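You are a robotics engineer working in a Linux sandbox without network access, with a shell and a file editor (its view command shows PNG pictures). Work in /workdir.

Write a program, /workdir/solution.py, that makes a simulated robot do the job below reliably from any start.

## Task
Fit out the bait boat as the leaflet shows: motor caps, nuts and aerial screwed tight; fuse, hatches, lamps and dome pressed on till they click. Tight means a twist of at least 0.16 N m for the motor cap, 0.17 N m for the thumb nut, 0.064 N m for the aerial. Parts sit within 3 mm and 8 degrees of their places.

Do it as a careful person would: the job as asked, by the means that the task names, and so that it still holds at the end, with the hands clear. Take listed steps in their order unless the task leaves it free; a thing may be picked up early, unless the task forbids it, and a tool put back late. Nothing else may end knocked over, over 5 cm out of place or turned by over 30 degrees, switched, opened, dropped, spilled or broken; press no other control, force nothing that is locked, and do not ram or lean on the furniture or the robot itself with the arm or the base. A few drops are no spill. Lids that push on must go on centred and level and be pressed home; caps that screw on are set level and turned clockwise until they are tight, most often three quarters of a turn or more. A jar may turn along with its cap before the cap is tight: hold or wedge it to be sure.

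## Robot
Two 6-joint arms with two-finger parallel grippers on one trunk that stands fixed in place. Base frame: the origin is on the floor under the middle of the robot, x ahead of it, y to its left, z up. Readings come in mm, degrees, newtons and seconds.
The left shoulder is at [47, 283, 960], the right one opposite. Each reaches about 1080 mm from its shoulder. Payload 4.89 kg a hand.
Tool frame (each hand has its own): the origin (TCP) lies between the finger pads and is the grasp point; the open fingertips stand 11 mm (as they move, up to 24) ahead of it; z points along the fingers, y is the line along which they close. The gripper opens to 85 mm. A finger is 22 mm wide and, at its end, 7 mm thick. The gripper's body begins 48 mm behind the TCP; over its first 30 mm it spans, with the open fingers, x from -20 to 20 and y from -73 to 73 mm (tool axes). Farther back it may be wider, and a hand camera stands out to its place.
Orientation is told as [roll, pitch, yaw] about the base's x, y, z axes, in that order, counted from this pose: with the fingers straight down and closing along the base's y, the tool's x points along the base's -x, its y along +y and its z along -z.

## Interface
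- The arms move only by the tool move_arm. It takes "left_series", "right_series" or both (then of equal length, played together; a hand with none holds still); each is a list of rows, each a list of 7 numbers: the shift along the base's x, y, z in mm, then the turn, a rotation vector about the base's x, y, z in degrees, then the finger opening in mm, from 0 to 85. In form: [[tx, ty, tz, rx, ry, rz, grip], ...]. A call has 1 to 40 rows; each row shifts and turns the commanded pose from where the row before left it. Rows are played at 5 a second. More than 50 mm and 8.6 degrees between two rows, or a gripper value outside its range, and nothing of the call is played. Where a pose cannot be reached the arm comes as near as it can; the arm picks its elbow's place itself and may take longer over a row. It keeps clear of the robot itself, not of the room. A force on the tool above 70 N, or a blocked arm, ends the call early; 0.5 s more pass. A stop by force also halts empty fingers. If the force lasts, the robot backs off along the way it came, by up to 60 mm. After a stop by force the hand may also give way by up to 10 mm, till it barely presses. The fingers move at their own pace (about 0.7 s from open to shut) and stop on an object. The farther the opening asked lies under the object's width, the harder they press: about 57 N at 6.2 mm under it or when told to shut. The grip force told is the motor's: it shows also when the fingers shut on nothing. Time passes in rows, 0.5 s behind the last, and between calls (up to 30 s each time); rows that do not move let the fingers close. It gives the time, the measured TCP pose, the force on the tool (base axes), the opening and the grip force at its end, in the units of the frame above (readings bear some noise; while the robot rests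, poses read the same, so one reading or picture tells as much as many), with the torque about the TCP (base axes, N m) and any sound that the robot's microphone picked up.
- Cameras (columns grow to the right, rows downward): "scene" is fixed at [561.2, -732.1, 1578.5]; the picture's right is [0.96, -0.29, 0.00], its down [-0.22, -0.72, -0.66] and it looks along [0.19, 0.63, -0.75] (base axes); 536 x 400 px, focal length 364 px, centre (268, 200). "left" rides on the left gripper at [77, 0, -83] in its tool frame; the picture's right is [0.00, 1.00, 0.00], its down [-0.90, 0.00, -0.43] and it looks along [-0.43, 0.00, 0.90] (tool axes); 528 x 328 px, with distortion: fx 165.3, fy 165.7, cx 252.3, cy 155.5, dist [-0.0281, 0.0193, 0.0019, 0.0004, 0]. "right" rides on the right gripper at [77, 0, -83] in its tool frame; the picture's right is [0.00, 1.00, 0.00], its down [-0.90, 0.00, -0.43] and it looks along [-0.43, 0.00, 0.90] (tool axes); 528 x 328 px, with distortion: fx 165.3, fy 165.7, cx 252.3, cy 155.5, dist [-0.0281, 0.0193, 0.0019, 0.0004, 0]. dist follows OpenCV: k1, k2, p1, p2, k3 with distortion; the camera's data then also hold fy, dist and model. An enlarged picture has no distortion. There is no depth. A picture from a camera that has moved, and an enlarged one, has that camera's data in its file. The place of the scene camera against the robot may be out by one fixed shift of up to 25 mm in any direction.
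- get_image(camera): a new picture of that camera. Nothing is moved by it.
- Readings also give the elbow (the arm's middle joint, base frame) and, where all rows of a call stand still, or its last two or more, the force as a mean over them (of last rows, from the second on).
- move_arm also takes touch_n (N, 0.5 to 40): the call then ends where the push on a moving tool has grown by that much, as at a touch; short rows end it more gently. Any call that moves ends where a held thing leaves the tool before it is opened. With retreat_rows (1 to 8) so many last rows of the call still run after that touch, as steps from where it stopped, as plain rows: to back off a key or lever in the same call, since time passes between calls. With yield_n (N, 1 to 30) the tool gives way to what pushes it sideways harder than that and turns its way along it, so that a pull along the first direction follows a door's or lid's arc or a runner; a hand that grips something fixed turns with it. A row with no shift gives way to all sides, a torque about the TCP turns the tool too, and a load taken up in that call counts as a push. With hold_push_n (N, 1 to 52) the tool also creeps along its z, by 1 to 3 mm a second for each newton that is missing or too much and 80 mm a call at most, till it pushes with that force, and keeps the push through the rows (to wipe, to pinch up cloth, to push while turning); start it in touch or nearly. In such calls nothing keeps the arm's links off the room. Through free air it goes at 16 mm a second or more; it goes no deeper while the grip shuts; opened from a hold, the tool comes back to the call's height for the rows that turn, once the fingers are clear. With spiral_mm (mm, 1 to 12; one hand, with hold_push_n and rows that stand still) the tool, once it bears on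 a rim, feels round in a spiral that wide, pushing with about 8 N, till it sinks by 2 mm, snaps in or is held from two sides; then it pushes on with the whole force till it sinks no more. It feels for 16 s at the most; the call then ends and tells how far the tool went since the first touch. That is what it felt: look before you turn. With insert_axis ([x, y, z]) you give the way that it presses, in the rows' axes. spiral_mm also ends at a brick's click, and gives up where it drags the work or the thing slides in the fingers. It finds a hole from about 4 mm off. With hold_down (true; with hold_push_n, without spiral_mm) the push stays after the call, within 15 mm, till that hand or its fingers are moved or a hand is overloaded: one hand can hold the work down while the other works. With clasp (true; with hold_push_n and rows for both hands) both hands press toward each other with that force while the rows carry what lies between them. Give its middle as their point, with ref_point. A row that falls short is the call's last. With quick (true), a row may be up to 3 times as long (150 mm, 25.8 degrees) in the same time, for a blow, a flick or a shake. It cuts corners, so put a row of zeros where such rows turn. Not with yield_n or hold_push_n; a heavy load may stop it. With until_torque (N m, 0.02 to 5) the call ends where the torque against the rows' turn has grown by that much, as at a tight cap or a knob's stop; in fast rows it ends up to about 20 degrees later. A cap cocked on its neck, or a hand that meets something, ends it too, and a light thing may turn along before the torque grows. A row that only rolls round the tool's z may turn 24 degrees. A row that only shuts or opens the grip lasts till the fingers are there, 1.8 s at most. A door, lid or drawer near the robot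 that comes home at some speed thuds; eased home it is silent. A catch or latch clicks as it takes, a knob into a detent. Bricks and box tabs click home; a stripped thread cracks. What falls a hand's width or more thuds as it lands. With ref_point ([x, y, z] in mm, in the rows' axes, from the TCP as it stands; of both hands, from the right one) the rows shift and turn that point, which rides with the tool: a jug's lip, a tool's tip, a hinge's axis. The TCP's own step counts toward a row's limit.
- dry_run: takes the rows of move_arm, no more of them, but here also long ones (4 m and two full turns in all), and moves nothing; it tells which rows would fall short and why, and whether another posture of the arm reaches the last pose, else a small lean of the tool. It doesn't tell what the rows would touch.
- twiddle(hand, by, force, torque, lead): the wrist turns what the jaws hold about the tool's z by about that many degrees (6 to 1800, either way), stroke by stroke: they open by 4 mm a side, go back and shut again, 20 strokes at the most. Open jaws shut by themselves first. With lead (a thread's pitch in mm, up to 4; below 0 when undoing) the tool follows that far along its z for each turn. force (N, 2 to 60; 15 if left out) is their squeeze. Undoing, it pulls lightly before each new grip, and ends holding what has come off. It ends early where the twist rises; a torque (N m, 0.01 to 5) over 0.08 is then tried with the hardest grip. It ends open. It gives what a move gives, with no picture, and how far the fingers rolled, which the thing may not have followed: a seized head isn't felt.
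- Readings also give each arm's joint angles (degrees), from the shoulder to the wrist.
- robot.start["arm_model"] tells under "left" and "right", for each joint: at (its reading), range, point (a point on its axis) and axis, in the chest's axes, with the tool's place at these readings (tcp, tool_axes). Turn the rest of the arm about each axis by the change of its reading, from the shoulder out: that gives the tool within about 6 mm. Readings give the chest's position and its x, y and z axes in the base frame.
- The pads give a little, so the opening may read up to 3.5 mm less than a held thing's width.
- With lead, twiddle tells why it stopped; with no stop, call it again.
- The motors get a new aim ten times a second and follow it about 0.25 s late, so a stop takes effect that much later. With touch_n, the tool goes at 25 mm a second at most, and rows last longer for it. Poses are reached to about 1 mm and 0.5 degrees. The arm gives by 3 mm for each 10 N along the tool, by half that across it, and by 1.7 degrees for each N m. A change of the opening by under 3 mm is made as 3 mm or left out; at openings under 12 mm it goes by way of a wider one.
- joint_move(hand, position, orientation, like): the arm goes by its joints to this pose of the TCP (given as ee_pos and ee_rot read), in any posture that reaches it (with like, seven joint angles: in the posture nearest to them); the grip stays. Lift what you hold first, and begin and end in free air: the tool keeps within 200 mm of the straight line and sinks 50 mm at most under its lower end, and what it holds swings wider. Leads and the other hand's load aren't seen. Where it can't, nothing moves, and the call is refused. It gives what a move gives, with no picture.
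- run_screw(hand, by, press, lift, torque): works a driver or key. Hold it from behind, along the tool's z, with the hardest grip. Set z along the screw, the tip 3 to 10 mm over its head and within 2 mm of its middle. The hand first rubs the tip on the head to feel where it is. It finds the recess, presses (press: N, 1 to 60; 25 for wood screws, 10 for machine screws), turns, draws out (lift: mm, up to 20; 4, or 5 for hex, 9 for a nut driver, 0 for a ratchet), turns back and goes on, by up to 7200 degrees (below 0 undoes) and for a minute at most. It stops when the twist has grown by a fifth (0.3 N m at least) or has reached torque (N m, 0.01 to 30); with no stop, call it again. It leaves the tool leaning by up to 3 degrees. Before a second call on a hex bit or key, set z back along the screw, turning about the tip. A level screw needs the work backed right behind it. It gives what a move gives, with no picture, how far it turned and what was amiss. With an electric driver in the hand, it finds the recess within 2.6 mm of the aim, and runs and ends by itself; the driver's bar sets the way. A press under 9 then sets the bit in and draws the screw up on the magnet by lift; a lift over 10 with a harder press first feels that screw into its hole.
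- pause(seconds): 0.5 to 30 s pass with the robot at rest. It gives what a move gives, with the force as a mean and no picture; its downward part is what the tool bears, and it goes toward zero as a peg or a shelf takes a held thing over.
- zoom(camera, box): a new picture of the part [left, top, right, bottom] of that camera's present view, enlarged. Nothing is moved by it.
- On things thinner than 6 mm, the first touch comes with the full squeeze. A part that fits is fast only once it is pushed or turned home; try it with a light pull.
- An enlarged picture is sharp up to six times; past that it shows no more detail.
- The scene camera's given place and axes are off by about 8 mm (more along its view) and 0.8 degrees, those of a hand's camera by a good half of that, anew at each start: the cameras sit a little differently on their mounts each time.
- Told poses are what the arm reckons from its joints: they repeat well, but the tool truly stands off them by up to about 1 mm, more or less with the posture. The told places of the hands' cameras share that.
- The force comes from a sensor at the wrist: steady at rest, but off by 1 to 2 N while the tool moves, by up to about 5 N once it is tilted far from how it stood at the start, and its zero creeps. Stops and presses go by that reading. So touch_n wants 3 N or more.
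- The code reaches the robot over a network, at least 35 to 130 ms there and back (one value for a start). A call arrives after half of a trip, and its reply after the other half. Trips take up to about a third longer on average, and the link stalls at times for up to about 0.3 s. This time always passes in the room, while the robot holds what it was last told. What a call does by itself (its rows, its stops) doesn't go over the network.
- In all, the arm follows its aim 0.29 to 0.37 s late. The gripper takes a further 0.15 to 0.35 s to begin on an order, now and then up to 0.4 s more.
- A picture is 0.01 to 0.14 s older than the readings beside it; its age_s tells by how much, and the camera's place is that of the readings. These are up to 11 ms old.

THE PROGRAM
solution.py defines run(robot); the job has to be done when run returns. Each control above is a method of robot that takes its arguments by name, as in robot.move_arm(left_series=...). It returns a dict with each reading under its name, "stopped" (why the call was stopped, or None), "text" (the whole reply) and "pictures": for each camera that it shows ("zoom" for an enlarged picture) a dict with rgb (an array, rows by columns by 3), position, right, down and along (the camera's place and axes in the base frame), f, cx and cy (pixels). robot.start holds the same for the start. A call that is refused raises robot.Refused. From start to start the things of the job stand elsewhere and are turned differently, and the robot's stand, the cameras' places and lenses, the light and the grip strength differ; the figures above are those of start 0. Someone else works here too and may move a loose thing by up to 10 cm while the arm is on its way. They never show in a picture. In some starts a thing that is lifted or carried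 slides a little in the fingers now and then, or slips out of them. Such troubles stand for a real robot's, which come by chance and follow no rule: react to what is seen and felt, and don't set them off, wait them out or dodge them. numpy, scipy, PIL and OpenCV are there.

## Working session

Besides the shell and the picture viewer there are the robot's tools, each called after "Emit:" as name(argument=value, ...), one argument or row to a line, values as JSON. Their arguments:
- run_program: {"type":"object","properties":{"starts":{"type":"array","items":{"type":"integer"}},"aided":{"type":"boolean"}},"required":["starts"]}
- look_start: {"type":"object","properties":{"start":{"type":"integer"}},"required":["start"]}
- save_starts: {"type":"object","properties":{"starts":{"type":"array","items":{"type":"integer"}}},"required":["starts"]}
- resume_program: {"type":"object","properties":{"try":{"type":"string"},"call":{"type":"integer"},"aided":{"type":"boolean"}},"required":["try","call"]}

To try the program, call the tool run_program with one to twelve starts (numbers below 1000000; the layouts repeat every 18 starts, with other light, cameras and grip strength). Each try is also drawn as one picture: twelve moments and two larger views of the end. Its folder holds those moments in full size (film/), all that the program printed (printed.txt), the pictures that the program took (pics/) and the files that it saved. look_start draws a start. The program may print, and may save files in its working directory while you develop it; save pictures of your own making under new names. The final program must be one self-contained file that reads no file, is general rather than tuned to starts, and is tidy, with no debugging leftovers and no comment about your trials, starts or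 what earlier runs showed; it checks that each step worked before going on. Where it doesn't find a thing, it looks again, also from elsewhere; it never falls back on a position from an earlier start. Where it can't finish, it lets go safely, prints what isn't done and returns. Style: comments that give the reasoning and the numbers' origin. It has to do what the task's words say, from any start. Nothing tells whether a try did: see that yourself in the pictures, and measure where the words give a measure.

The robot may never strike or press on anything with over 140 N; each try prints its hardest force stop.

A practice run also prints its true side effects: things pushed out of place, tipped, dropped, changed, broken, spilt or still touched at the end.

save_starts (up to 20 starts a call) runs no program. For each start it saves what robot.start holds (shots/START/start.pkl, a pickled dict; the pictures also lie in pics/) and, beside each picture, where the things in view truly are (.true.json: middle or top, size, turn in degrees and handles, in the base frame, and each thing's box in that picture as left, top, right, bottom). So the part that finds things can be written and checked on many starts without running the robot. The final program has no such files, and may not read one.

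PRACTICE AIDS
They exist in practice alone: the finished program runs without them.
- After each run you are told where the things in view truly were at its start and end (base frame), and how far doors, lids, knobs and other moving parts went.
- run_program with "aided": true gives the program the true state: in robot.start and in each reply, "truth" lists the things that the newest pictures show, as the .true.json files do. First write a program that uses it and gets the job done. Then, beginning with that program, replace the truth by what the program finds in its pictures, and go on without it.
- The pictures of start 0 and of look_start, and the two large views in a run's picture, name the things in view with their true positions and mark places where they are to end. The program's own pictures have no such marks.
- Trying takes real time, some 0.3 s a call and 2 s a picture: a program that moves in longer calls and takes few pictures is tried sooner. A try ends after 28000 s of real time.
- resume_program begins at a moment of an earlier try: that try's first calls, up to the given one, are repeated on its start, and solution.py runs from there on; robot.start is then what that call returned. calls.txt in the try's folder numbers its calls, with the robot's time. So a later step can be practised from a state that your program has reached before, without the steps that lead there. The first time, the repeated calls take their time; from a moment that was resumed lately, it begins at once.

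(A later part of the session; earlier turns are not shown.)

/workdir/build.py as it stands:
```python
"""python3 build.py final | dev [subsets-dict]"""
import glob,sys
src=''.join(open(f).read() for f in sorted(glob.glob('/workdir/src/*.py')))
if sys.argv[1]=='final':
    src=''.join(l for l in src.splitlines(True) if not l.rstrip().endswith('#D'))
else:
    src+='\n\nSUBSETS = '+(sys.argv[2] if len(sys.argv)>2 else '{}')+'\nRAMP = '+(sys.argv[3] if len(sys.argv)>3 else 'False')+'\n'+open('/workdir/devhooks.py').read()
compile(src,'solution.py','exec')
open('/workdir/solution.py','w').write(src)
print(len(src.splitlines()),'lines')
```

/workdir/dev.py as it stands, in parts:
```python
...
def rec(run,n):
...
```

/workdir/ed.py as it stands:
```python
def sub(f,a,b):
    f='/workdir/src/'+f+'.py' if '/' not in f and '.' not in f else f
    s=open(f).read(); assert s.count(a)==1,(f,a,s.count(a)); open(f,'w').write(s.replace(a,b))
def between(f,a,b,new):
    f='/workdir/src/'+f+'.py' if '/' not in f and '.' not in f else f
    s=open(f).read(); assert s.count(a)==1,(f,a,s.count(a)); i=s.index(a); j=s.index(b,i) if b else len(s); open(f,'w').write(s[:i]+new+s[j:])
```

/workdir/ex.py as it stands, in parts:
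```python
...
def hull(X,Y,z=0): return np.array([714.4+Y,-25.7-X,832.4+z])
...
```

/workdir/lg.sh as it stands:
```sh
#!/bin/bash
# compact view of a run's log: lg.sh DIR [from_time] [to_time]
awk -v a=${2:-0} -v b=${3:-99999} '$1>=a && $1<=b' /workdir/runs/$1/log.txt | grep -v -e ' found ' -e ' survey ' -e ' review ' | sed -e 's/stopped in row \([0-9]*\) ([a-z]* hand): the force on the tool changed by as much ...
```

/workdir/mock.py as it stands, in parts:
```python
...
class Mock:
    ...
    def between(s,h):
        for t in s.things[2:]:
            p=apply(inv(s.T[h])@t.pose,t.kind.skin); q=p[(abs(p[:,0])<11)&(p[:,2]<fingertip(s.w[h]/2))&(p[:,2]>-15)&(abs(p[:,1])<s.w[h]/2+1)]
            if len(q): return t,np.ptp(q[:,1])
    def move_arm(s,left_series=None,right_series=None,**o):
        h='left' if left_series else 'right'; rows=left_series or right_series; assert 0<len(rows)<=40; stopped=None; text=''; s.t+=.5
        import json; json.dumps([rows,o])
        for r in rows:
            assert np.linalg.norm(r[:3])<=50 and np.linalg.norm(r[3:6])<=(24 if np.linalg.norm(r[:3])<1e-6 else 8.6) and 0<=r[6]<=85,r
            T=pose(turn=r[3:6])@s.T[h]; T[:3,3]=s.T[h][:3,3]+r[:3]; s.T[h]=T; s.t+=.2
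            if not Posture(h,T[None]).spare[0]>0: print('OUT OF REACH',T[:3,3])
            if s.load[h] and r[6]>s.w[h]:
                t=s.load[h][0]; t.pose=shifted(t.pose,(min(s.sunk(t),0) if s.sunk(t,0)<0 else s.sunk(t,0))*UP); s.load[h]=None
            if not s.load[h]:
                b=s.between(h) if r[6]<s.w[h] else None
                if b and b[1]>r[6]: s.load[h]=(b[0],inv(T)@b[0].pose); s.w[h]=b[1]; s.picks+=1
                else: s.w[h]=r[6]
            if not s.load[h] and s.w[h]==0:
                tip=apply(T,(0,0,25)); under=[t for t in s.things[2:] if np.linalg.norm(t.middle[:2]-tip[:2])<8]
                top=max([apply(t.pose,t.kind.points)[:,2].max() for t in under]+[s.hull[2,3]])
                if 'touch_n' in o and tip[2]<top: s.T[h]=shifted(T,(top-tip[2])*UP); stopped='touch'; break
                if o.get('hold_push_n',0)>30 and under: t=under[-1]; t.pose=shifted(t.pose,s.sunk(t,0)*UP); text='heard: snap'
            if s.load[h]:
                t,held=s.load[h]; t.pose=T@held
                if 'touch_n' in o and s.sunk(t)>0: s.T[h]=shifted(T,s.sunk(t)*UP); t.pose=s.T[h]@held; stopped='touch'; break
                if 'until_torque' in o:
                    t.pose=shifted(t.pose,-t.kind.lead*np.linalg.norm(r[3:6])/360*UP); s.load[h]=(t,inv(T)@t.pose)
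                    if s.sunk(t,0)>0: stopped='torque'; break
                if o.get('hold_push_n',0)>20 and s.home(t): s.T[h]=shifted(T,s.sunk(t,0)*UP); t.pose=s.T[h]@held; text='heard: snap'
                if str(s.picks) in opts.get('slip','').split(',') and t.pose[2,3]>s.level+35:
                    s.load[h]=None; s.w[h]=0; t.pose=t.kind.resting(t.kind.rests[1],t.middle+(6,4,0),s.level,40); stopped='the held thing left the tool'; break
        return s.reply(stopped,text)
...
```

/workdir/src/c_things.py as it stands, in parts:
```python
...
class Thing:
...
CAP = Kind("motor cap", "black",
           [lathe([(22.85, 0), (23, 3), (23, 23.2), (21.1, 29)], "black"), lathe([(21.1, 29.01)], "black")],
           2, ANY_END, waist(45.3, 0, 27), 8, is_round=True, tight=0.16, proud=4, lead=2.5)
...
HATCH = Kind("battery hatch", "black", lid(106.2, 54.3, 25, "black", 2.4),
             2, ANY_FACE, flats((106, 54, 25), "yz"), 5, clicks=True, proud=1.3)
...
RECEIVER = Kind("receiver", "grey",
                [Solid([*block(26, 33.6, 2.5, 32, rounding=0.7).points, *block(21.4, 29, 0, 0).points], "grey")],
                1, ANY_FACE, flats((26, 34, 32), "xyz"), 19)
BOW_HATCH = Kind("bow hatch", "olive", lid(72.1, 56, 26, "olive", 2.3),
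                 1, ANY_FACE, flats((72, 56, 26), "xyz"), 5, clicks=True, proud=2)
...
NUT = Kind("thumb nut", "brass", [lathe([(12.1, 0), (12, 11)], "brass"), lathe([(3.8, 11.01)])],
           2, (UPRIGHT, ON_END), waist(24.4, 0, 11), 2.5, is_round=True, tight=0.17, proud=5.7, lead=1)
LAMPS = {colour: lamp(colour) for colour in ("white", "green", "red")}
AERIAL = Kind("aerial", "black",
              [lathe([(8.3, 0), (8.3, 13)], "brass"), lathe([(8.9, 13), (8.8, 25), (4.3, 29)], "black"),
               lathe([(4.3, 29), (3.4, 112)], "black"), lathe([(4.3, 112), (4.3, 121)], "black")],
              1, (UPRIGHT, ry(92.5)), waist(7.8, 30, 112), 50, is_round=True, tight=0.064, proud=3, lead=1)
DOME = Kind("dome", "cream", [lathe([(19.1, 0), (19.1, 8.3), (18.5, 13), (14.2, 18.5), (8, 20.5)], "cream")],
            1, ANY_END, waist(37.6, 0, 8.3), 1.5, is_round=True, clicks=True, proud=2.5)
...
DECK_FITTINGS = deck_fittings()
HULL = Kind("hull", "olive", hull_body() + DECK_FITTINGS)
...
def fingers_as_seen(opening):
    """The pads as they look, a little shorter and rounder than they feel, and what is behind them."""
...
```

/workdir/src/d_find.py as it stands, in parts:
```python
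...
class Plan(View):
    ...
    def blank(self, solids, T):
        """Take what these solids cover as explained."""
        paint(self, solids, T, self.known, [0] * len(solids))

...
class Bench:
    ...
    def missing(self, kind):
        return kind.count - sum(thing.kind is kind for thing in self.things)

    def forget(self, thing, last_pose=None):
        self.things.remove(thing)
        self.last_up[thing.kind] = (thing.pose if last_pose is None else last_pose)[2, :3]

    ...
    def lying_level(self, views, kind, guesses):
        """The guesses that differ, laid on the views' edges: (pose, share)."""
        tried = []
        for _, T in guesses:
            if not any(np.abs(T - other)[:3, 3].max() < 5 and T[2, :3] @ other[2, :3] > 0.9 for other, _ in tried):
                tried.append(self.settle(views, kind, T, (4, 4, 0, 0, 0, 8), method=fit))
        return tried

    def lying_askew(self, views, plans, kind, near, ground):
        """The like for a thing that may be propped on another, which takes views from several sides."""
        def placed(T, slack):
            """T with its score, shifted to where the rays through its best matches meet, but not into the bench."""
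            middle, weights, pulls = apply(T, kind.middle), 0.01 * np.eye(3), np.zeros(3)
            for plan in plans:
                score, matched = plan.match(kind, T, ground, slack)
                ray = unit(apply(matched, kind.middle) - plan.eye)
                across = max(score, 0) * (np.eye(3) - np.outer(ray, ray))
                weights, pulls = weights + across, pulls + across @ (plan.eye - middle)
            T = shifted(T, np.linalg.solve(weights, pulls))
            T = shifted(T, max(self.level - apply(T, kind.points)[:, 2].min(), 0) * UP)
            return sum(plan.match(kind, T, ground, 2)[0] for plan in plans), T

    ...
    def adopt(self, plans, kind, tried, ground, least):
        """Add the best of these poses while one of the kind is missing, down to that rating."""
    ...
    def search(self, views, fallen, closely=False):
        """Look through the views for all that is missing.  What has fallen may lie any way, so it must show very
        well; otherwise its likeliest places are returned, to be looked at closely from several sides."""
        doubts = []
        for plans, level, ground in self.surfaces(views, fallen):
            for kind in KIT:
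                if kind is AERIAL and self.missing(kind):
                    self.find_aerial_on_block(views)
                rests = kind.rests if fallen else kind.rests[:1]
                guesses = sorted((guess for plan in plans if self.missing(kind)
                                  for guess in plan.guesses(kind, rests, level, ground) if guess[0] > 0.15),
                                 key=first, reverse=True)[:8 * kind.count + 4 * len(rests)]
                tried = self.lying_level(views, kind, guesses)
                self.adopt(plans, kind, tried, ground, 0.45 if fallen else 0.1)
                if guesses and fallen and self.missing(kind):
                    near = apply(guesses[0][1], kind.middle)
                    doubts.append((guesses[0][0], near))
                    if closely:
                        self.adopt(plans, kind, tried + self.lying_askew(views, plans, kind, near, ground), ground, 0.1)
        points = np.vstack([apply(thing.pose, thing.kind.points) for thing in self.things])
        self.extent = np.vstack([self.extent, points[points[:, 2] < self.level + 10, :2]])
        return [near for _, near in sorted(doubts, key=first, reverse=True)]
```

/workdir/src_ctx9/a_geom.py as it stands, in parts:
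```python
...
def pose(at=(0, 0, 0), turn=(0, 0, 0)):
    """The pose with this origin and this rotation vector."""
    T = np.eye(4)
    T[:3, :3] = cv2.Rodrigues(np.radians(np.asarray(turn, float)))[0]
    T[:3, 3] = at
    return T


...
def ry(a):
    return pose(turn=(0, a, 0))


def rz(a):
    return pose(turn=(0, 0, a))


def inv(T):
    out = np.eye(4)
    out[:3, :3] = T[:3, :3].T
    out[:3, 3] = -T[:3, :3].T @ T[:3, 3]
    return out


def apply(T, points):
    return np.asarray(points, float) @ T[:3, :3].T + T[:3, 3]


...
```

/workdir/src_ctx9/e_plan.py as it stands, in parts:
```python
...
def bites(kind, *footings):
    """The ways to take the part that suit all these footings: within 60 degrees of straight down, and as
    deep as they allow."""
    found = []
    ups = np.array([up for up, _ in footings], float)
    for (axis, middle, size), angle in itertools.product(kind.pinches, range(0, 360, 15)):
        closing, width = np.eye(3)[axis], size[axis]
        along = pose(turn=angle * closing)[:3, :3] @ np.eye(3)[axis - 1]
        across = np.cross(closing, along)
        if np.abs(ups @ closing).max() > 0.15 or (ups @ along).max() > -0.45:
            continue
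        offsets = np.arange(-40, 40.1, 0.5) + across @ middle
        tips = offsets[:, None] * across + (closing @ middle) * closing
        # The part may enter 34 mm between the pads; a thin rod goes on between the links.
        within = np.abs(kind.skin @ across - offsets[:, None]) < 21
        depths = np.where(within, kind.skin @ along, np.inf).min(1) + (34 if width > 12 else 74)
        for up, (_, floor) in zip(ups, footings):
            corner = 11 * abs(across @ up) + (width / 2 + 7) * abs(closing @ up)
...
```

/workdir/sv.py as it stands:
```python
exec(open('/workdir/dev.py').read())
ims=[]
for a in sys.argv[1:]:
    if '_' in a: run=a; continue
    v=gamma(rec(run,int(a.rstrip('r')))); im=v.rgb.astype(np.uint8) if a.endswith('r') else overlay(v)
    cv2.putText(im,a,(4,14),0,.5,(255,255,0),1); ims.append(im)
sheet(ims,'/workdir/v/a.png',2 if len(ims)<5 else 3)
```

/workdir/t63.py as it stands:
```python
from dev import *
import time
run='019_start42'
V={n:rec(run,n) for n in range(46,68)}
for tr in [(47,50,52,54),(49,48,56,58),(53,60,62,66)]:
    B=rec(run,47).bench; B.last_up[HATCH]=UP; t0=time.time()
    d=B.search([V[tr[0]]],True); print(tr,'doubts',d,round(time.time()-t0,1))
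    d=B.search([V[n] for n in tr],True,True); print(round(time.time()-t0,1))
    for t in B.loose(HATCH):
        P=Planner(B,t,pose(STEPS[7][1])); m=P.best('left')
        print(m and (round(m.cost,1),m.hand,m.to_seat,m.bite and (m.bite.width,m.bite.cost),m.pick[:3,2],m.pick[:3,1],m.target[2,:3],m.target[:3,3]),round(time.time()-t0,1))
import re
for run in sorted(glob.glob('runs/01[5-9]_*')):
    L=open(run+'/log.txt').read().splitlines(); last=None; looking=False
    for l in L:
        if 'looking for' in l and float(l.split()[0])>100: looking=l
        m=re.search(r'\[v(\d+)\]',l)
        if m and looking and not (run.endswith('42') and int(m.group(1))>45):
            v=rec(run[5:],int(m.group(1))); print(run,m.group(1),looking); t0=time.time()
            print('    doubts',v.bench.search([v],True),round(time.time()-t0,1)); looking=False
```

```bash
cd /workdir && python3 - <<'EOF'
from ed import *
sub('e_plan','np.abs(ups @ closing).max() > 0.15','np.abs(ups @ closing).max() > 0.4')
s=open('t63.py').read()
s=s.replace("for tr in [(47,50,52,54),(49,48,56,58),(53,60,62,66)]:","for tr in []:").replace("glob.glob('runs/01[5-9]_*')):","os.path.dirname(f) for f in glob.glob('runs/01[3-9]_*/log.txt')):")
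open('t63.py','w').write(s)
EOF
python3 t63.py 2>&1 | cut -c1-200
```

```text
runs/014_start6 024  188.2 looking for ['motor cap'] at [547.9  438.5  741.33]
found motor cap [476.99 376.57 755.83] [ 0. -0.  1.] [0.6  0.87 0.35 0.98 0.08 0.67]
    doubts [] 0.5
runs/014_start8 061  631.1 looking for ['bow hatch'] at [ 685.1  -326.4   740.87]
    doubts [array([ 651.02, -262.61,  753.87]), array([ 725.04, -221.43,  869.29])] 1.6
runs/016_start14 016  105.7 looking for ['white lamp'] at [ 545.61 -545.61  741.11]
found white lamp [ 546.1  -472.55  751.91] [-1. -0.  0.] [0.69 1.   0.2  0.68]
    doubts [] 0.3
runs/016_start15 074  919.9 looking for ['thumb nut'] at [ 546.3  -172.6   740.19]
found thumb nut [ 499.47 -220.52  745.7 ] [-0. -0.  1.] [0.66 0.92 0.25 0.66]
    doubts [] 0.1
runs/016_start16 036  389.1 looking for ['battery'] at [705.2  510.8  740.68]
found battery [790.1  505.37 766.73] [-0.  0.  1.] [0.82 1.   0.82 1.   0.33 1.  ]
    doubts [] 0.9
runs/016_start17 080 1172.3 looking for ['white lamp'] at [ 584.6  -273.7   739.89]
    doubts [array([ 583.86, -260.88,  750.69]), array([ 495.76, -265.69,  842.67])] 0.5
runs/017_start33 040  431.8 looking for ['battery'] at [908.7  359.6  740.53]
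found battery [916.47 447.28 766.58] [-0. -0.  1.] [0.54 1.   0.17 1.   0.06 0.65]
    doubts [] 0.6
runs/017_start33 101 1420.0 looking for ['aerial'] at [788.1  193.5  740.53]
aerial on block 0.0
aerial on block 0.0
    doubts [array([737.79, 172.57, 840.97])] 0.5
runs/017_start33 102 1425.7 looking for ['aerial'] at [884.03 185.54 740.53]
aerial on block 0.0
aerial on block 0.0
    doubts [] 0.3
runs/017_start33 103 1428.2 looking for ['aerial'] at [544.03 185.54 740.53]
aerial on block 0.0
aerial on block 0.0
    doubts [array([451.93, 196.67, 894.23]), array([454.51, 205.41, 747.77])] 1.0
runs/017_start33 104 1434.1 looking for ['aerial'] at [884.03 495.54 740.53]
aerial on block 0.0
aerial on block 0.0
    doubts [array([771.85, 268.32, 840.97])] 0.3
runs/017_start33 105 1440.9 looking for ['aerial'] at [544.03 495.54 740.53]
aerial on block 0.0
aerial on block 0.0
    doubts [array([454.33, 428.19, 747.77]), array([416.69, 440.44, 840.97])] 0.7
runs/017_start33 106 1447.2 looking for ['aerial'] at [ 884.03 -134.46  740.53]
aerial on block 0.0
aerial on block 0.0
    doubts [array([831.85,  17.97, 840.97]), array([819.74,  63.22, 747.77])] 0.7
runs/017_start33 107 1454.6 looking for ['aerial'] at [ 544.03 -134.46  740.53]
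aerial on block 0.11
aerial on block 0.11
    doubts [array([454.3 ,  60.54, 747.77]), array([418.03, -97.88, 840.97])] 1.3
runs/017_start33 108 1462.0 looking for ['aerial'] at [ 884.03 -444.46  740.53]
aerial on block 0.0
aerial on block 0.0
    doubts [array([ 962.39, -654.59,  747.77]), array([ 957.36, -615.74,  840.97])] 0.7
runs/017_start33 109 1475.8 looking for ['aerial'] at [ 544.03 -444.46  740.53]
aerial on block 0.18
aerial on block 0.18
    doubts [array([ 658.12, -653.18,  747.77]), array([ 590.32, -641.63,  840.97])] 1.3
runs/017_start33 110 1483.0 looking for ['aerial'] at [714.03  25.54 740.53]
aerial on block 0.33
aerial on block 0.33
    doubts [array([735.65, 133.46, 840.97])] 1.0
runs/017_start33 111 1490.6 looking for ['aerial'] at [ 544.03 -134.46  740.53]
aerial on block 0.13
aerial on block 0.13
    doubts [array([453.82,  61.12, 747.77]), array([417.22, -98.13, 840.97])] 1.3
runs/017_start33 112 1497.3 looking for ['aerial'] at [ 884.03 -134.46  740.53]
aerial on block 0.0
aerial on block 0.0
    doubts [] 0.6
runs/017_start33 113 1504.6 looking for ['aerial'] at [ 544.03 -444.46  740.53]
aerial on block 0.17
aerial on block 0.17
    doubts [array([ 658.37, -654.34,  747.77]), array([ 596.5 , -652.31,  840.97])] 1.3
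runs/017_start33 114 1511.2 looking for ['aerial'] at [ 884.03 -444.46  740.53]
aerial on block 0.0
aerial on block 0.0
    doubts [array([ 959.34, -653.03,  747.77]), array([ 955.51, -619.35,  840.97])] 0.8
runs/017_start33 115 1518.5 looking for ['aerial'] at [544.03 185.54 740.53]
aerial on block 0.0
aerial on block 0.0
    doubts [array([452.96, 196.85, 747.77]), array([453.89, 196.69, 894.23])] 1.0
runs/017_start33 116 1524.8 looking for ['aerial'] at [884.03 185.54 740.53]
aerial on block 0.0
aerial on block 0.0
    doubts [array([780.24, 188.11, 894.23])] 0.5
runs/017_start35 023  161.2 looking for ['motor cap'] at [661.5  450.6  740.58]
found motor cap [574.05 434.47 755.08] [-0. -0.  1.] [0.54 0.81 0.19 0.7 ]
    doubts [] 0.3
runs/017_start54 078 1115.1 looking for ['white lamp'] at [ 655.2  -326.8   741.27]
    doubts [array([ 620.27, -312.52,  752.07]), array([ 544.57, -327.26,  844.38])] 0.5
runs/017_start54 084 1186.9 looking for ['green lamp'] at [ 610.2  -481.7   741.27]
    doubts [array([ 609.25, -470.71,  752.07])] 0.2
runs/019_start144 081 1237.9 looking for ['green lamp'] at [ 609.5  -480.8   740.71]
    doubts [array([ 610.2 , -469.69,  751.51])] 0.2
runs/019_start42 019  150.7 looking for ['motor'] at [711.2  265.9  740.72]
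    doubts [array([757.04, 300.54, 754.72])] 0.3
runs/019_start46 031  346.8 looking for ['battery'] at [829.1  560.3  741.06]
found battery [825.75 591.56 767.11] [ 0. -0.  1.] [0.78 1.   0.27 1.  ]
    doubts [] 0.6
runs/019_start47 028  267.9 looking for ['motor cap'] at [463.8  275.1  741.28]
found motor cap [518.35 316.67 755.79] [0. 0. 1.] [0.62 0.96 0.33 1.  ]
    doubts [] 0.4
```

```bash
cd /workdir && W=200 ./lg.sh 017_start33 1370 1600 | grep -v "looking for\|on block\|stroke"; python3 sv.py 017_start33 99 100r 101r 102r 117r 118r; grep -h -B4 "slipped" runs/*/log.txt | grep -v "\[v\|review" | cut -c1-120
```

```text
1371.6 seen [609.42 -335.42 817.03] [1.15 0.81 -0. ] 0.0 [v096]
1378.6 came down [0.11 0.02 -0. ] 31.8 [1.5 1.1 0.9] None 
1380.2 gripped 8.4 for 7.8 [1.3 0.9 0.9] 
1385.9 load [-0.54 -0.09 -0.02 0.14 -0.31 -0.04] 0.76 [v097][v098]
1385.9 load [2.54 0.32 0.74 0.78 -4.41 -0.18] 0.86 
1385.9 hull [715.17 25.57 832.87] [-0.19 1.81 0.34 -0.25 -0.08 0.16] 0.91 
1391.4 touched [-7.03 -4.16 -2.82] [0.15 0.36 0.11] entry 9.6 [0.6 -0.4 2.2] True 
1395.8 hull [714.74 25.67 832.66] [-0.1 -0.42 0.13 -0. -0.05 -0.15] 0.94 [v099]
1395.8 on seat aerial [-2.68 1.02 -1.8 ] [1.84 -2.64 0. ] 0.41 
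1402.3 hull [714.03 25.54 833.73] [0.13 -0.72 1.2 0.11 -0.05 0.02] 0.87 [v100]
1402.3 on seat aerial [-2.78 0.73 -0.16] [1.77 -1.11 -0. ] 0.34 
1417.6 touch down left [0.2 0.14 -6.86] 0 [0.8 -0.6 4.6] 
1418.7 TROUBLE aerial it doesn't sit on its seat as it should 
1532.7 MOVE aerial left cost 0.4 to seat lean 0 0 [777.91 187.73 894.23] 
1546.0 seen [778.36 186.41 894.23] [0.44 -1.31 0. ] 0.0 [v117]
1553.0 came down [-0.16 0.49 -0.5 ] 31.8 [0.7 -0.2 0.8] None 
1554.7 gripped 8.4 for 7.8 [1. -0.4 0.7] 
1556.9 load [-0.21 -0.23 -0.04 0.07 0.27 -0. ] 0.73 [v118][v119]
1556.9 load [-3.5 -0.24 3.31 0.23 2.5 0. ] 0.84 
1556.9 hull [714.62 25.14 832.69] [0.39 0.59 0.16 -0.09 0.01 -0.04] 0.92 
1561.6 touched [1.1 1.51 1.08] [0.25 -0.04 -0.14] entry 9.6 [1.9 1. 2. ] True 
1566.4 hull [714.22 24.16 832.67] [0.99 -0.4 0.14 -0.07 -0.04 0.03] 0.9 [v120]
1566.4 on seat aerial [0.1 -0.16 -0.46] [0.46 -0.27 -0. ] 0.87 
1566.4 screw grip left 165 3.6 150.0 
1573.8 came down [-0.25 -0.52 0.25] 31.8 [1. -0.4 1.2] None 
 702.3 seen [971.13  10.58 750.83] [-0.47  1.84  0.  ] 0.0
 710.3 came down [-0.34 -0.4   0.51] 61.5 [-0.7 -0.2 -0.2] None
 712.4 gripped 37.4 for 37.5 [-0.6 -0.4  0.1]
 714.3 TROUBLE dome the dome slipped out of the fingers
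--
 739.4 seen [881.57 -93.33 750.83] [-0.63 -0.16 -0.  ] 0.0
 749.1 came down [-0.3  -0.91 -0.81] 63.0 [0.  0.2 0.5] None
 751.2 gripped 37.4 for 39.0 [-0.1  0.1  0.8]
 757.0 TROUBLE dome the dome slipped out of the fingers
--
 138.7 seen [711.09 266.13 768.27] [-1.21 -1.09  0.  ] -0.0
 145.4 came down [ 0.81 -0.23 -0.49] 52 [ 0.3 -0.3  0. ] None
 146.9 gripped 27.6 for 28 [0.1 0.1 0. ]
 148.3 TROUBLE motor the motor slipped out of the fingers
--
 333.2 seen [825.63 587.94 767.11] [ 0.53 -0.31  0.  ] 0.1
 340.3 came down [ 0.37  0.66 -0.21] 58 [ 0.   0.7 -0.3] None
 342.4 gripped 34.0 for 34 [-0.9  0.4  0.3]
 344.4     heard: thud
 344.4 TROUBLE battery the battery slipped out of the fingers
```

View /workdir/v/a.png

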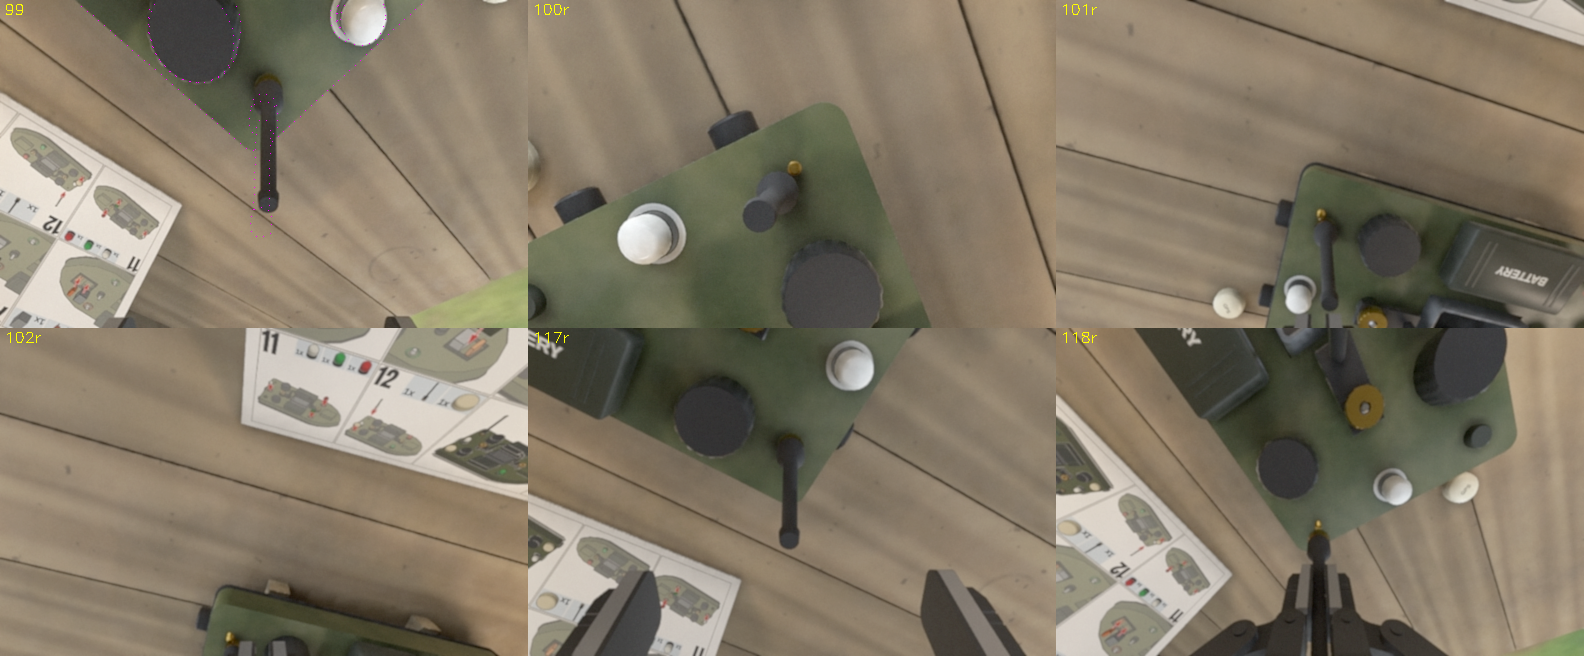

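```bash
cd /workdir && python3 - <<'EOF'
from ed import *
sub('d_find','''            for plan in plans:
                plan.blank(DECK_FITTINGS, self.hull.pose)
''','''            for plan in plans:
                plan.blank(DECK_FITTINGS, self.hull.pose)
''')
EOF
cat > t64.py <<'EOF'
from dev import *
import time
# false adoptions: pretend that one more of a kind is missing, in the survey's views and others
def note(*a):
    if a[0]=='found': print('   FALSE',*a)
cases=[('017_start33',(103,115,107)),('017_start33',(107,111,109)),('017_start33',(108,114,106)),('019_start42',(47,49,52,54)),('019_start42',(3,5,6,7)),('019_start144',(2,5,6,7))]
for run,ns in cases[int(sys.argv[1])::2]:
    for kind in (AERIAL,CAP,HATCH,NUT,RECEIVER,BOW_HATCH,DOME,LAMPS['white'],LAMPS['green']):
        base=rec(run,ns[0] if ns[0]>13 else 14); B=base.bench; vs=[rec(run,n) for n in ns]
        if ns[0]<14:
            m=[rec(run,n).d for n in range(14,30) if rec(run,n).d['hand']=='left'][0]['mount']
            for v in vs: v.camera=v.told@m; v.in_the_way=[(fingers_as_seen(v.opening),inv(v.camera)@v.tool)]
        if run.endswith('33'): B.things.append(Thing(AERIAL,pose((778.4,186.4,833.7))))
        if ns[0]==47: B.things.append(Thing(HATCH,pose((679.5,279.7,778))@rz(152)@ry(25)@pose(-HATCH.middle)))
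        kind.count+=1; t0=time.time()
        d=B.search(vs,True,True); print(run,ns,kind.name,np.array(d).round().tolist(),round(time.time()-t0),flush=True)
        kind.count-=1
EOF
(OMP_NUM_THREADS=1 python3 t64.py 0 > o1.txt 2>&1 &); OMP_NUM_THREADS=1 timeout 560 python3 t64.py 1 > o2.txt 2>&1; sleep 10; cat o1.txt o2.txt | cut -c1-200
```

```text
aerial on block 0.11
aerial on block 0.11
017_start33 (103, 115, 107) aerial [[454.0, 61.0, 748.0], [454.0, 197.0, 894.0]] 14
017_start33 (103, 115, 107) motor cap [[447.0, 71.0, 764.0], [441.0, 197.0, 857.0]] 10
017_start33 (103, 115, 107) battery hatch [[446.0, 25.0, 768.0], [439.0, -104.0, 861.0]] 23
017_start33 (103, 115, 107) thumb nut [] 1
017_start33 (103, 115, 107) receiver [[447.0, 80.0, 757.0], [440.0, 235.0, 850.0]] 9
017_start33 (103, 115, 107) bow hatch [[610.0, 167.0, 862.0]] 8
017_start33 (103, 115, 107) dome [[447.0, -22.0, 760.0], [436.0, -177.0, 853.0]] 6
017_start33 (103, 115, 107) white lamp [[451.0, 386.0, 751.0], [449.0, 329.0, 845.0]] 7
017_start33 (103, 115, 107) green lamp [] 1
aerial on block 0.0
aerial on block 0.0
017_start33 (108, 114, 106) aerial [[959.0, -653.0, 748.0], [957.0, -616.0, 841.0]] 10
found motor cap [ 994.63 -650.63  766.08] [ 0.66 -0.52 -0.54] [0.13 0.6 ]
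017_start33 (108, 114, 106) motor cap [[955.0, -663.0, 764.0]] 4
found battery hatch [ 953.8  -646.21  787.07] [-0.14 -0.52 -0.84] [0.12 0.62 0.11 0.64 0.09 0.6 ]
017_start33 (108, 114, 106) battery hatch [[934.0, -676.0, 753.0]] 7
017_start33 (108, 114, 106) thumb nut [] 1
017_start33 (108, 114, 106) receiver [[916.0, -607.0, 850.0], [962.0, -662.0, 757.0]] 8
017_start33 (108, 114, 106) bow hatch [[799.0, -92.0, 862.0]] 5
017_start33 (108, 114, 106) dome [[742.0, -661.0, 760.0], [835.0, -625.0, 853.0]] 6
017_start33 (108, 114, 106) white lamp [[735.0, -660.0, 755.0]] 4
017_start33 (108, 114, 106) green lamp [] 1
aerial on block 0.0
aerial on block 0.0
019_start42 (3, 5, 6, 7) aerial [[352.0, -60.0, 748.0], [706.0, 159.0, 840.0]] 17
019_start42 (3, 5, 6, 7) motor cap [[393.0, -60.0, 764.0], [669.0, 131.0, 847.0]] 11
019_start42 (3, 5, 6, 7) battery hatch [[362.0, -38.0, 753.0], [407.0, -10.0, 845.0]] 18
019_start42 (3, 5, 6, 7) thumb nut [[922.0, 659.0, 753.0], [595.0, 620.0, 845.0]] 6
019_start42 (3, 5, 6, 7) receiver [[413.0, 192.0, 846.0], [404.0, 286.0, 757.0]] 10
019_start42 (3, 5, 6, 7) bow hatch [[652.0, -65.0, 846.0], [778.0, 675.0, 754.0]] 13
019_start42 (3, 5, 6, 7) dome [[416.0, 72.0, 852.0], [410.0, 270.0, 760.0]] 8
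019_start42 (3, 5, 6, 7) white lamp [[423.0, 196.0, 844.0], [403.0, 270.0, 755.0]] 10
019_start42 (3, 5, 6, 7) green lamp [] 1
aerial on block 0.14
aerial on block 0.14
017_start33 (107, 111, 109) aerial [[658.0, -653.0, 748.0], [590.0, -642.0, 841.0]] 10
017_start33 (107, 111, 109) motor cap [[674.0, -663.0, 764.0], [597.0, -613.0, 857.0]] 6
017_start33 (107, 111, 109) battery hatch [[648.0, -676.0, 753.0], [441.0, -354.0, 861.0]] 23
017_start33 (107, 111, 109) thumb nut [] 1
017_start33 (107, 111, 109) receiver [[446.0, 82.0, 757.0], [434.0, -15.0, 850.0]] 9
017_start33 (107, 111, 109) bow hatch [[626.0, -89.0, 847.0]] 8
017_start33 (107, 111, 109) dome [[407.0, -632.0, 760.0], [436.0, -177.0, 853.0]] 7
017_start33 (107, 111, 109) white lamp [[450.0, 98.0, 751.0], [451.0, -388.0, 845.0]] 8
017_start33 (107, 111, 109) green lamp [] 1
aerial on block 0.0
aerial on block 0.0
019_start42 (47, 49, 52, 54) aerial [[676.0, 248.0, 840.0], [664.0, 211.0, 748.0]] 19
019_start42 (47, 49, 52, 54) motor cap [[751.0, 198.0, 764.0]] 6
019_start42 (47, 49, 52, 54) battery hatch [[754.0, 189.0, 794.0]] 13
019_start42 (47, 49, 52, 54) thumb nut [[781.0, 652.0, 753.0]] 3
019_start42 (47, 49, 52, 54) receiver [] 1
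found bow hatch [679.29 190.83 808.77] [-0.91  0.02 -0.42] [0.12 0.63]
019_start42 (47, 49, 52, 54) bow hatch [[683.0, 205.0, 861.0]] 10
019_start42 (47, 49, 52, 54) dome [] 1
019_start42 (47, 49, 52, 54) white lamp [[666.0, 198.0, 844.0]] 6
019_start42 (47, 49, 52, 54) green lamp [] 1
aerial on block 0.0
aerial on block 0.0
found aerial [831.83 166.5  790.36] [ 0.59  0.09 -0.8 ] [0.11 0.78 0.11 0.86 0.09 0.77]
019_start144 (2, 5, 6, 7) aerial [[516.0, 261.0, 748.0], [791.0, 165.0, 840.0]] 16
019_start144 (2, 5, 6, 7) motor cap [[543.0, 317.0, 764.0], [750.0, 129.0, 856.0]] 12
019_start144 (2, 5, 6, 7) battery hatch [[537.0, 318.0, 753.0], [747.0, 119.0, 886.0]] 22
019_start144 (2, 5, 6, 7) thumb nut [[1057.0, 658.0, 753.0]] 4
019_start144 (2, 5, 6, 7) receiver [[548.0, 120.0, 754.0], [569.0, 337.0, 849.0]] 10
019_start144 (2, 5, 6, 7) bow hatch [[804.0, -60.0, 846.0], [893.0, 687.0, 754.0]] 13
019_start144 (2, 5, 6, 7) dome [[551.0, 95.0, 760.0], [566.0, 490.0, 852.0]] 7
019_start144 (2, 5, 6, 7) white lamp [[555.0, 330.0, 755.0], [583.0, 83.0, 844.0]] 11
019_start144 (2, 5, 6, 7) green lamp [] 1
```

```bash
cd /workdir && cat > e14.py <<'EOF'
from ed import *
between('d_find','''                rests = kind.rests if fallen else kind.rests[:1]
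''','''        points = np.vstack([apply(thing.pose, thing.kind.points) for thing in self.things])''','''                if not self.missing(kind):
                    continue
                rests = kind.rests if fallen else kind.rests[:1]
                guesses = [(score, T) for plan in plans for score, T in plan.guesses(kind, rests, level, ground)
                           if score > 0.15 and (level == self.level or self.is_aboard(apply(T, kind.middle)))]
                guesses = sorted(guesses, key=first, reverse=True)[:8 * kind.count + 4 * len(rests)]
                tried = self.lying_level(views, kind, guesses)
                self.adopt(plans, kind, tried, ground, 0.45 if fallen else 0.1)
                if guesses and fallen and self.missing(kind):
                    near = apply(guesses[0][1], kind.middle)
                    doubts.append((guesses[0][0], near))
                    if closely:
                        self.adopt(plans, kind, tried + self.lying_askew(views, plans, kind, near, ground), ground, 0.2)
                        self.adopt(plans, kind, tried, ground, 0.1)
''')
sub('d_find','''    def forget(self, thing''','''    def is_aboard(self, point):
        return (np.abs(apply(inv(self.hull.pose), point) - HULL.middle) < HULL.size / 2 + 10)[:2].all()

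    def forget(self, thing''')
EOF
python3 e14.py && python3 build.py dev && (timeout 560 python3 mock.py 6 slip=1,4,7,10,14 move=30,55 > o1.txt 2>&1; tail -20 o1.txt; grep -n "found\|looking\|still there" mockrun/log.txt | sed -n 22,80p | cut -c1-170)
```

```text
2198 lines
motor: the motor slipped out of the fingers
moved handle
motor cap: the motor cap slipped out of the fingers
motor cap: the fingers met something between two strokes
motor cap: it doesn't sit on its seat as it should
motor cap: the fingers met something between two strokes
moved motor cap
motor cap: it doesn't sit on its seat as it should
motor cap: no grip reaches it
motor cap: no grip reaches it
motor cap: no grip reaches it
motor cap: no grip reaches it
motor cap: no grip reaches it
motor cap: no grip reaches it
motor cap: no grip reaches it
motor cap: no grip reaches it
motor cap: no grip reaches it
Stopped: the motor cap could not be fitted.  Not fitted: motor cap, motor cap, battery, battery, battery hatch, battery hatch, fuse, receiver, bow hatch, hopper, handle, thumb nut, thumb nut, white lamp, green lamp, red lamp, aerial, dome.
sim 545 real 109 pictures 88
46:  70.2 looking for ['block'] at [ 835.46 -134.38  741.72]
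52:  75.7 looking for ['block'] at [ 495.46 -444.38  741.72]
60:  81.2 looking for ['block'] at [ 835.46 -444.38  741.72]
66:  86.7 looking for ['block'] at [495.46 185.62 741.72]
73:  92.0 looking for ['block'] at [835.46 185.62 741.72]
78:  98.3 looking for ['block'] at [495.46 495.62 741.72]
84: 107.9 looking for ['block'] at [835.46 495.62 741.72]
97: 125.9 looking for ['motor'] at [713.2  267.1  741.72]
101: 130.0 found motor [719.22 271.2  755.72] [-1. -0.  0.] [0.65 1.  ]
123: 161.5 still there? 0.88 0.88
140: 191.1 looking for ['motor cap'] at [465.6  252.3  741.72]
145: 192.8 found motor cap [471.76 256.35 764.72] [-1. -0. -0.] [0.62 1.  ]
174: 243.1 looking for ['motor cap'] at [731.6  135.7  741.72]
177: 249.6 looking for ['motor cap'] at [835.53 185.75 741.72]
180: 250.9 looking for ['motor cap'] at [495.53 185.75 741.72]
185: 256.0 looking for ['motor cap'] at [835.53 495.75 741.72]
188: 261.5 looking for ['motor cap'] at [495.53 495.75 741.72]
192: 267.0 looking for ['motor cap'] at [ 835.53 -134.25  741.72]
198: 273.1 looking for ['motor cap'] at [ 495.53 -134.25  741.72]
206: 279.2 looking for ['motor cap'] at [ 835.53 -444.25  741.72]
212: 290.6 looking for ['motor cap'] at [ 495.53 -444.25  741.72]
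248: 351.5 looking for ['motor cap'] at [665.53  25.75 741.72]
252: 354.2 looking for ['motor cap'] at [495.53 185.75 741.72]
256: 359.3 looking for ['motor cap'] at [835.53 185.75 741.72]
259: 364.4 looking closely at [763.57 114.16 764.72]
263: 375.9 found motor cap [762.38 119.28 764.72] [-1.  0.  0.] [0.61 0.95 0.23 0.61]
264: 375.9 looking for ['motor cap'] at [495.53 495.75 741.72]
268: 381.6 looking for ['motor cap'] at [835.53 495.75 741.72]
271: 387.1 looking for ['motor cap'] at [ 495.53 -134.25  741.72]
279: 392.4 looking for ['motor cap'] at [ 835.53 -134.25  741.72]
285: 398.5 looking for ['motor cap'] at [ 495.53 -444.25  741.72]
293: 408.1 looking for ['motor cap'] at [ 835.53 -444.25  741.72]
303: 421.3 looking for ['motor cap'] at [665.53  25.75 741.72]
307: 426.8 looking for ['motor cap'] at [ 495.53 -134.25  741.72]
315: 431.9 looking for ['motor cap'] at [ 835.53 -134.25  741.72]
321: 437.4 looking closely at [762.2  120.66 764.72]
325: 455.4 found motor cap [762.78 119.53 764.72] [-1.  0.  0.] [0.5  0.9  0.47 0.88]
326: 455.4 looking for ['motor cap'] at [ 495.53 -444.25  741.72]
334: 460.3 looking for ['motor cap'] at [ 835.53 -444.25  741.72]
340: 465.8 looking for ['motor cap'] at [495.53 185.75 741.72]
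344: 471.1 looking for ['motor cap'] at [835.53 185.75 741.72]
348: 477.4 looking for ['motor cap'] at [495.53 495.75 741.72]
352: 487.0 looking for ['motor cap'] at [835.53 495.75 741.72]
```

```bash
cd /workdir && sed -i 's/s.w\[h\]=b\[1\]; s.picks+=1/s.w[h]=b[1]; s.picks+=b[0].pose[2,3]<s.level+30; s.fresh=b[0].pose[2,3]<s.level+30/; s/split(\x27,\x27) and t.pose\[2,3\]>s.level+35/split(\x27,\x27) and s.fresh and t.pose[2,3]>s.level+35/' mock.py && (timeout 560 python3 mock.py 6 slip=1,4,8,12,17,21 > o1.txt 2>&1; tail -20 o1.txt; grep -n "found\|looking\|still there" mockrun/log.txt | awk '$2>120' | cut -c1-170)
```

```text
motor: the motor slipped out of the fingers
motor cap: the motor cap slipped out of the fingers
battery: the battery slipped out of the fingers
battery: it doesn't go onto its seat
battery: it doesn't go onto its seat
battery: it doesn't go onto its seat
battery: it doesn't go onto its seat
battery: it doesn't go onto its seat
battery: it doesn't go onto its seat
battery: it doesn't go onto its seat
battery: it doesn't go onto its seat
battery: it doesn't go onto its seat
battery: it doesn't go onto its seat
battery: it doesn't go onto its seat
Stopped: the battery could not be fitted.  Not fitted: battery, battery hatch, battery hatch, fuse, receiver, bow hatch, hopper, handle, thumb nut, thumb nut, white lamp, green lamp, red lamp, aerial, dome.
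sim 888 real 87 pictures 156
97: 125.9 looking for ['motor'] at [713.2  267.1  741.72]
101: 130.0 found motor [719.22 271.2  755.72] [-1. -0.  0.] [0.65 1.  ]
123: 161.5 still there? 0.88 0.88
140: 191.1 looking for ['motor cap'] at [465.6  252.3  741.72]
145: 192.8 found motor cap [471.77 256.35 764.72] [-1. -0. -0.] [0.62 1.  ]
194: 305.3 still there? 0.88 0.88
210: 326.5 still there? 0.88 0.88
213: 329.5 looking for ['battery'] at [749.   421.1  741.72]
215: 332.8 found battery [754.94 425.37 758.72] [ 0.  1. -0.] [0.67 1.  ]
222: 346.9 still there? 0.91 0.91
235: 379.0 still there? 0.23 0.23
272: 422.7 still there? 0.23 0.23
```

```bash
cd /workdir && sed -n 215,290p mockrun/log.txt | grep -v "review\|\[v" | cut -c1-170
```

```text
 332.8 found battery [754.94 425.37 758.72] [ 0.  1. -0.] [0.67 1.  ]
 332.8 MOVE battery left cost 22.9 to bench lean 45 45 [754.94 425.37 758.72]
 339.5 seen [755.03 425.37 758.72] [ 0.07 -0.01  0.  ] -0.1
 346.9 came down [ 0.03 -0.08 -0.  ] 76 [0. 0. 0.] None
 346.9 still there? 0.91 0.91
 347.6 gripped 52.00118693588617 for 52 [0. 0. 0.]
 354.7 load [ 0.03  0.02 -0.01 -0.01 -0.07  0.02] 0.87
 357.2 set down [-0.   -0.07 -0.2 ] touch
 358.8 MOVE battery right cost 9.7 to seat lean 45 45 [500.65 270.67 784.22]
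 371.8 seen [500.53 271.07 784.22] [-0.12  0.4   0.  ] 0.0
 379.0 came down [-0.04  0.04  0.02] 58 [0. 0. 0.] None
 379.0 still there? 0.23 0.23
 379.7 gripped 34.02210762775384 for 34 [0. 0. 0.]
 385.6 load [ 0.41 -0.01  0.07  0.05 -0.08 -0.03] 0.52
 385.6 load [ 0.43 -0.02  0.04  0.08 -0.16 -0.02] 0.52
 385.6 load [ 0.43 -0.02  0.04  0.07 -0.16 -0.02] 0.52
 385.6 hull [665.44  25.79 833.59] [-0.12 -0.22 -0.13 -0.02  0.01 -0.02] 0.85
 390.2 touched [ 0.04  0.08 -8.05] [-0.  0. -0.] entry 35.8 [0. 0. 0.] False
 391.3 load [ 0.41 -0.05  0.02  0.05 -0.05 -0.03] 0.52
 391.3 load [ 0.45 -0.07 -0.01  0.08 -0.07 -0.01] 0.52
 391.3 load [ 0.45 -0.06 -0.01  0.08 -0.07 -0.01] 0.52
 391.3 hull [665.44  25.82 833.62] [-0.02  0.   -0.1  -0.02  0.01 -0.  ] 0.85
 395.9 touched [-0.02  0.01 -8.04] [ 0.  0. -0.] entry 35.8 [0. 0. 0.] False
 397.0 load [ 0.32 -0.03  0.01  0.05 -0.05 -0.03] 0.52
 397.0 load [ 0.36 -0.05 -0.02  0.08 -0.07 -0.  ] 0.52
 397.0 load [ 0.36 -0.05 -0.02  0.08 -0.07 -0.  ] 0.52
 397.0 hull [665.43  25.81 833.61] [ 0.01 -0.   -0.11 -0.    0.01  0.  ] 0.85
 401.6 touched [-0.02  0.09 -8.07] [ 0.  0. -0.] entry 35.8 [0. 0. 0.] False
 401.6 TROUBLE battery it doesn't go onto its seat
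 407.7 load [ 0.3  -0.02 -0.01  0.04 -0.02 -0.03] 0.53
 407.7 load [ 0.36 -0.03 -0.05  0.07 -0.01 -0.02] 0.52
 407.7 load [ 0.37 -0.03 -0.05  0.07 -0.   -0.02] 0.52
 410.0 set down [-0.03  0.03 -0.22] touch
 413.2 MOVE battery right cost 9.7 to seat lean 45 45 [500.53 271.07 784.22]
 415.5 seen [500.74 271.06 784.22] [ 0.2  -0.02  0.  ] -0.0
 422.7 came down [ 0.06 -0.08 -0.08] 58 [0. 0. 0.] None
 422.7 still there? 0.23 0.23
 423.4 gripped 34.00793651621276 for 34 [0. 0. 0.]
 429.1 load [ 0.4   0.    0.17 -0.   -0.07  0.  ] 0.52
 429.1 load [ 0.41  0.01  0.16 -0.01 -0.09 -0.01] 0.52
 429.1 load [ 0.43  0.01  0.15 -0.01 -0.08 -0.01] 0.52
 429.1 hull [665.45  25.55 833.77] [0.26 0.02 0.05 0.   0.   0.05] 0.93
 433.7 touched [-0.05 -0.01 -7.98] [ 0.  0. -0.] entry 35.8 [0. 0. 0.] False
 434.8 load [ 0.39  0.08  0.1   0.01 -0.06  0.01] 0.52
 434.8 load [ 0.41  0.07  0.08  0.02 -0.09  0.02] 0.52
 434.8 load [ 0.42  0.07  0.08  0.03 -0.09  0.02] 0.52
 434.8 hull [665.46  25.56 833.76] [-0.01  0.01  0.04  0.02 -0.01 -0.  ] 0.93
 439.4 touched [-0.07 -0.09 -8.  ] [0. 0. 0.] entry 35.8 [0. 0. 0.] False
 440.5 load [ 0.39  0.06  0.18  0.   -0.06  0.01] 0.52
```

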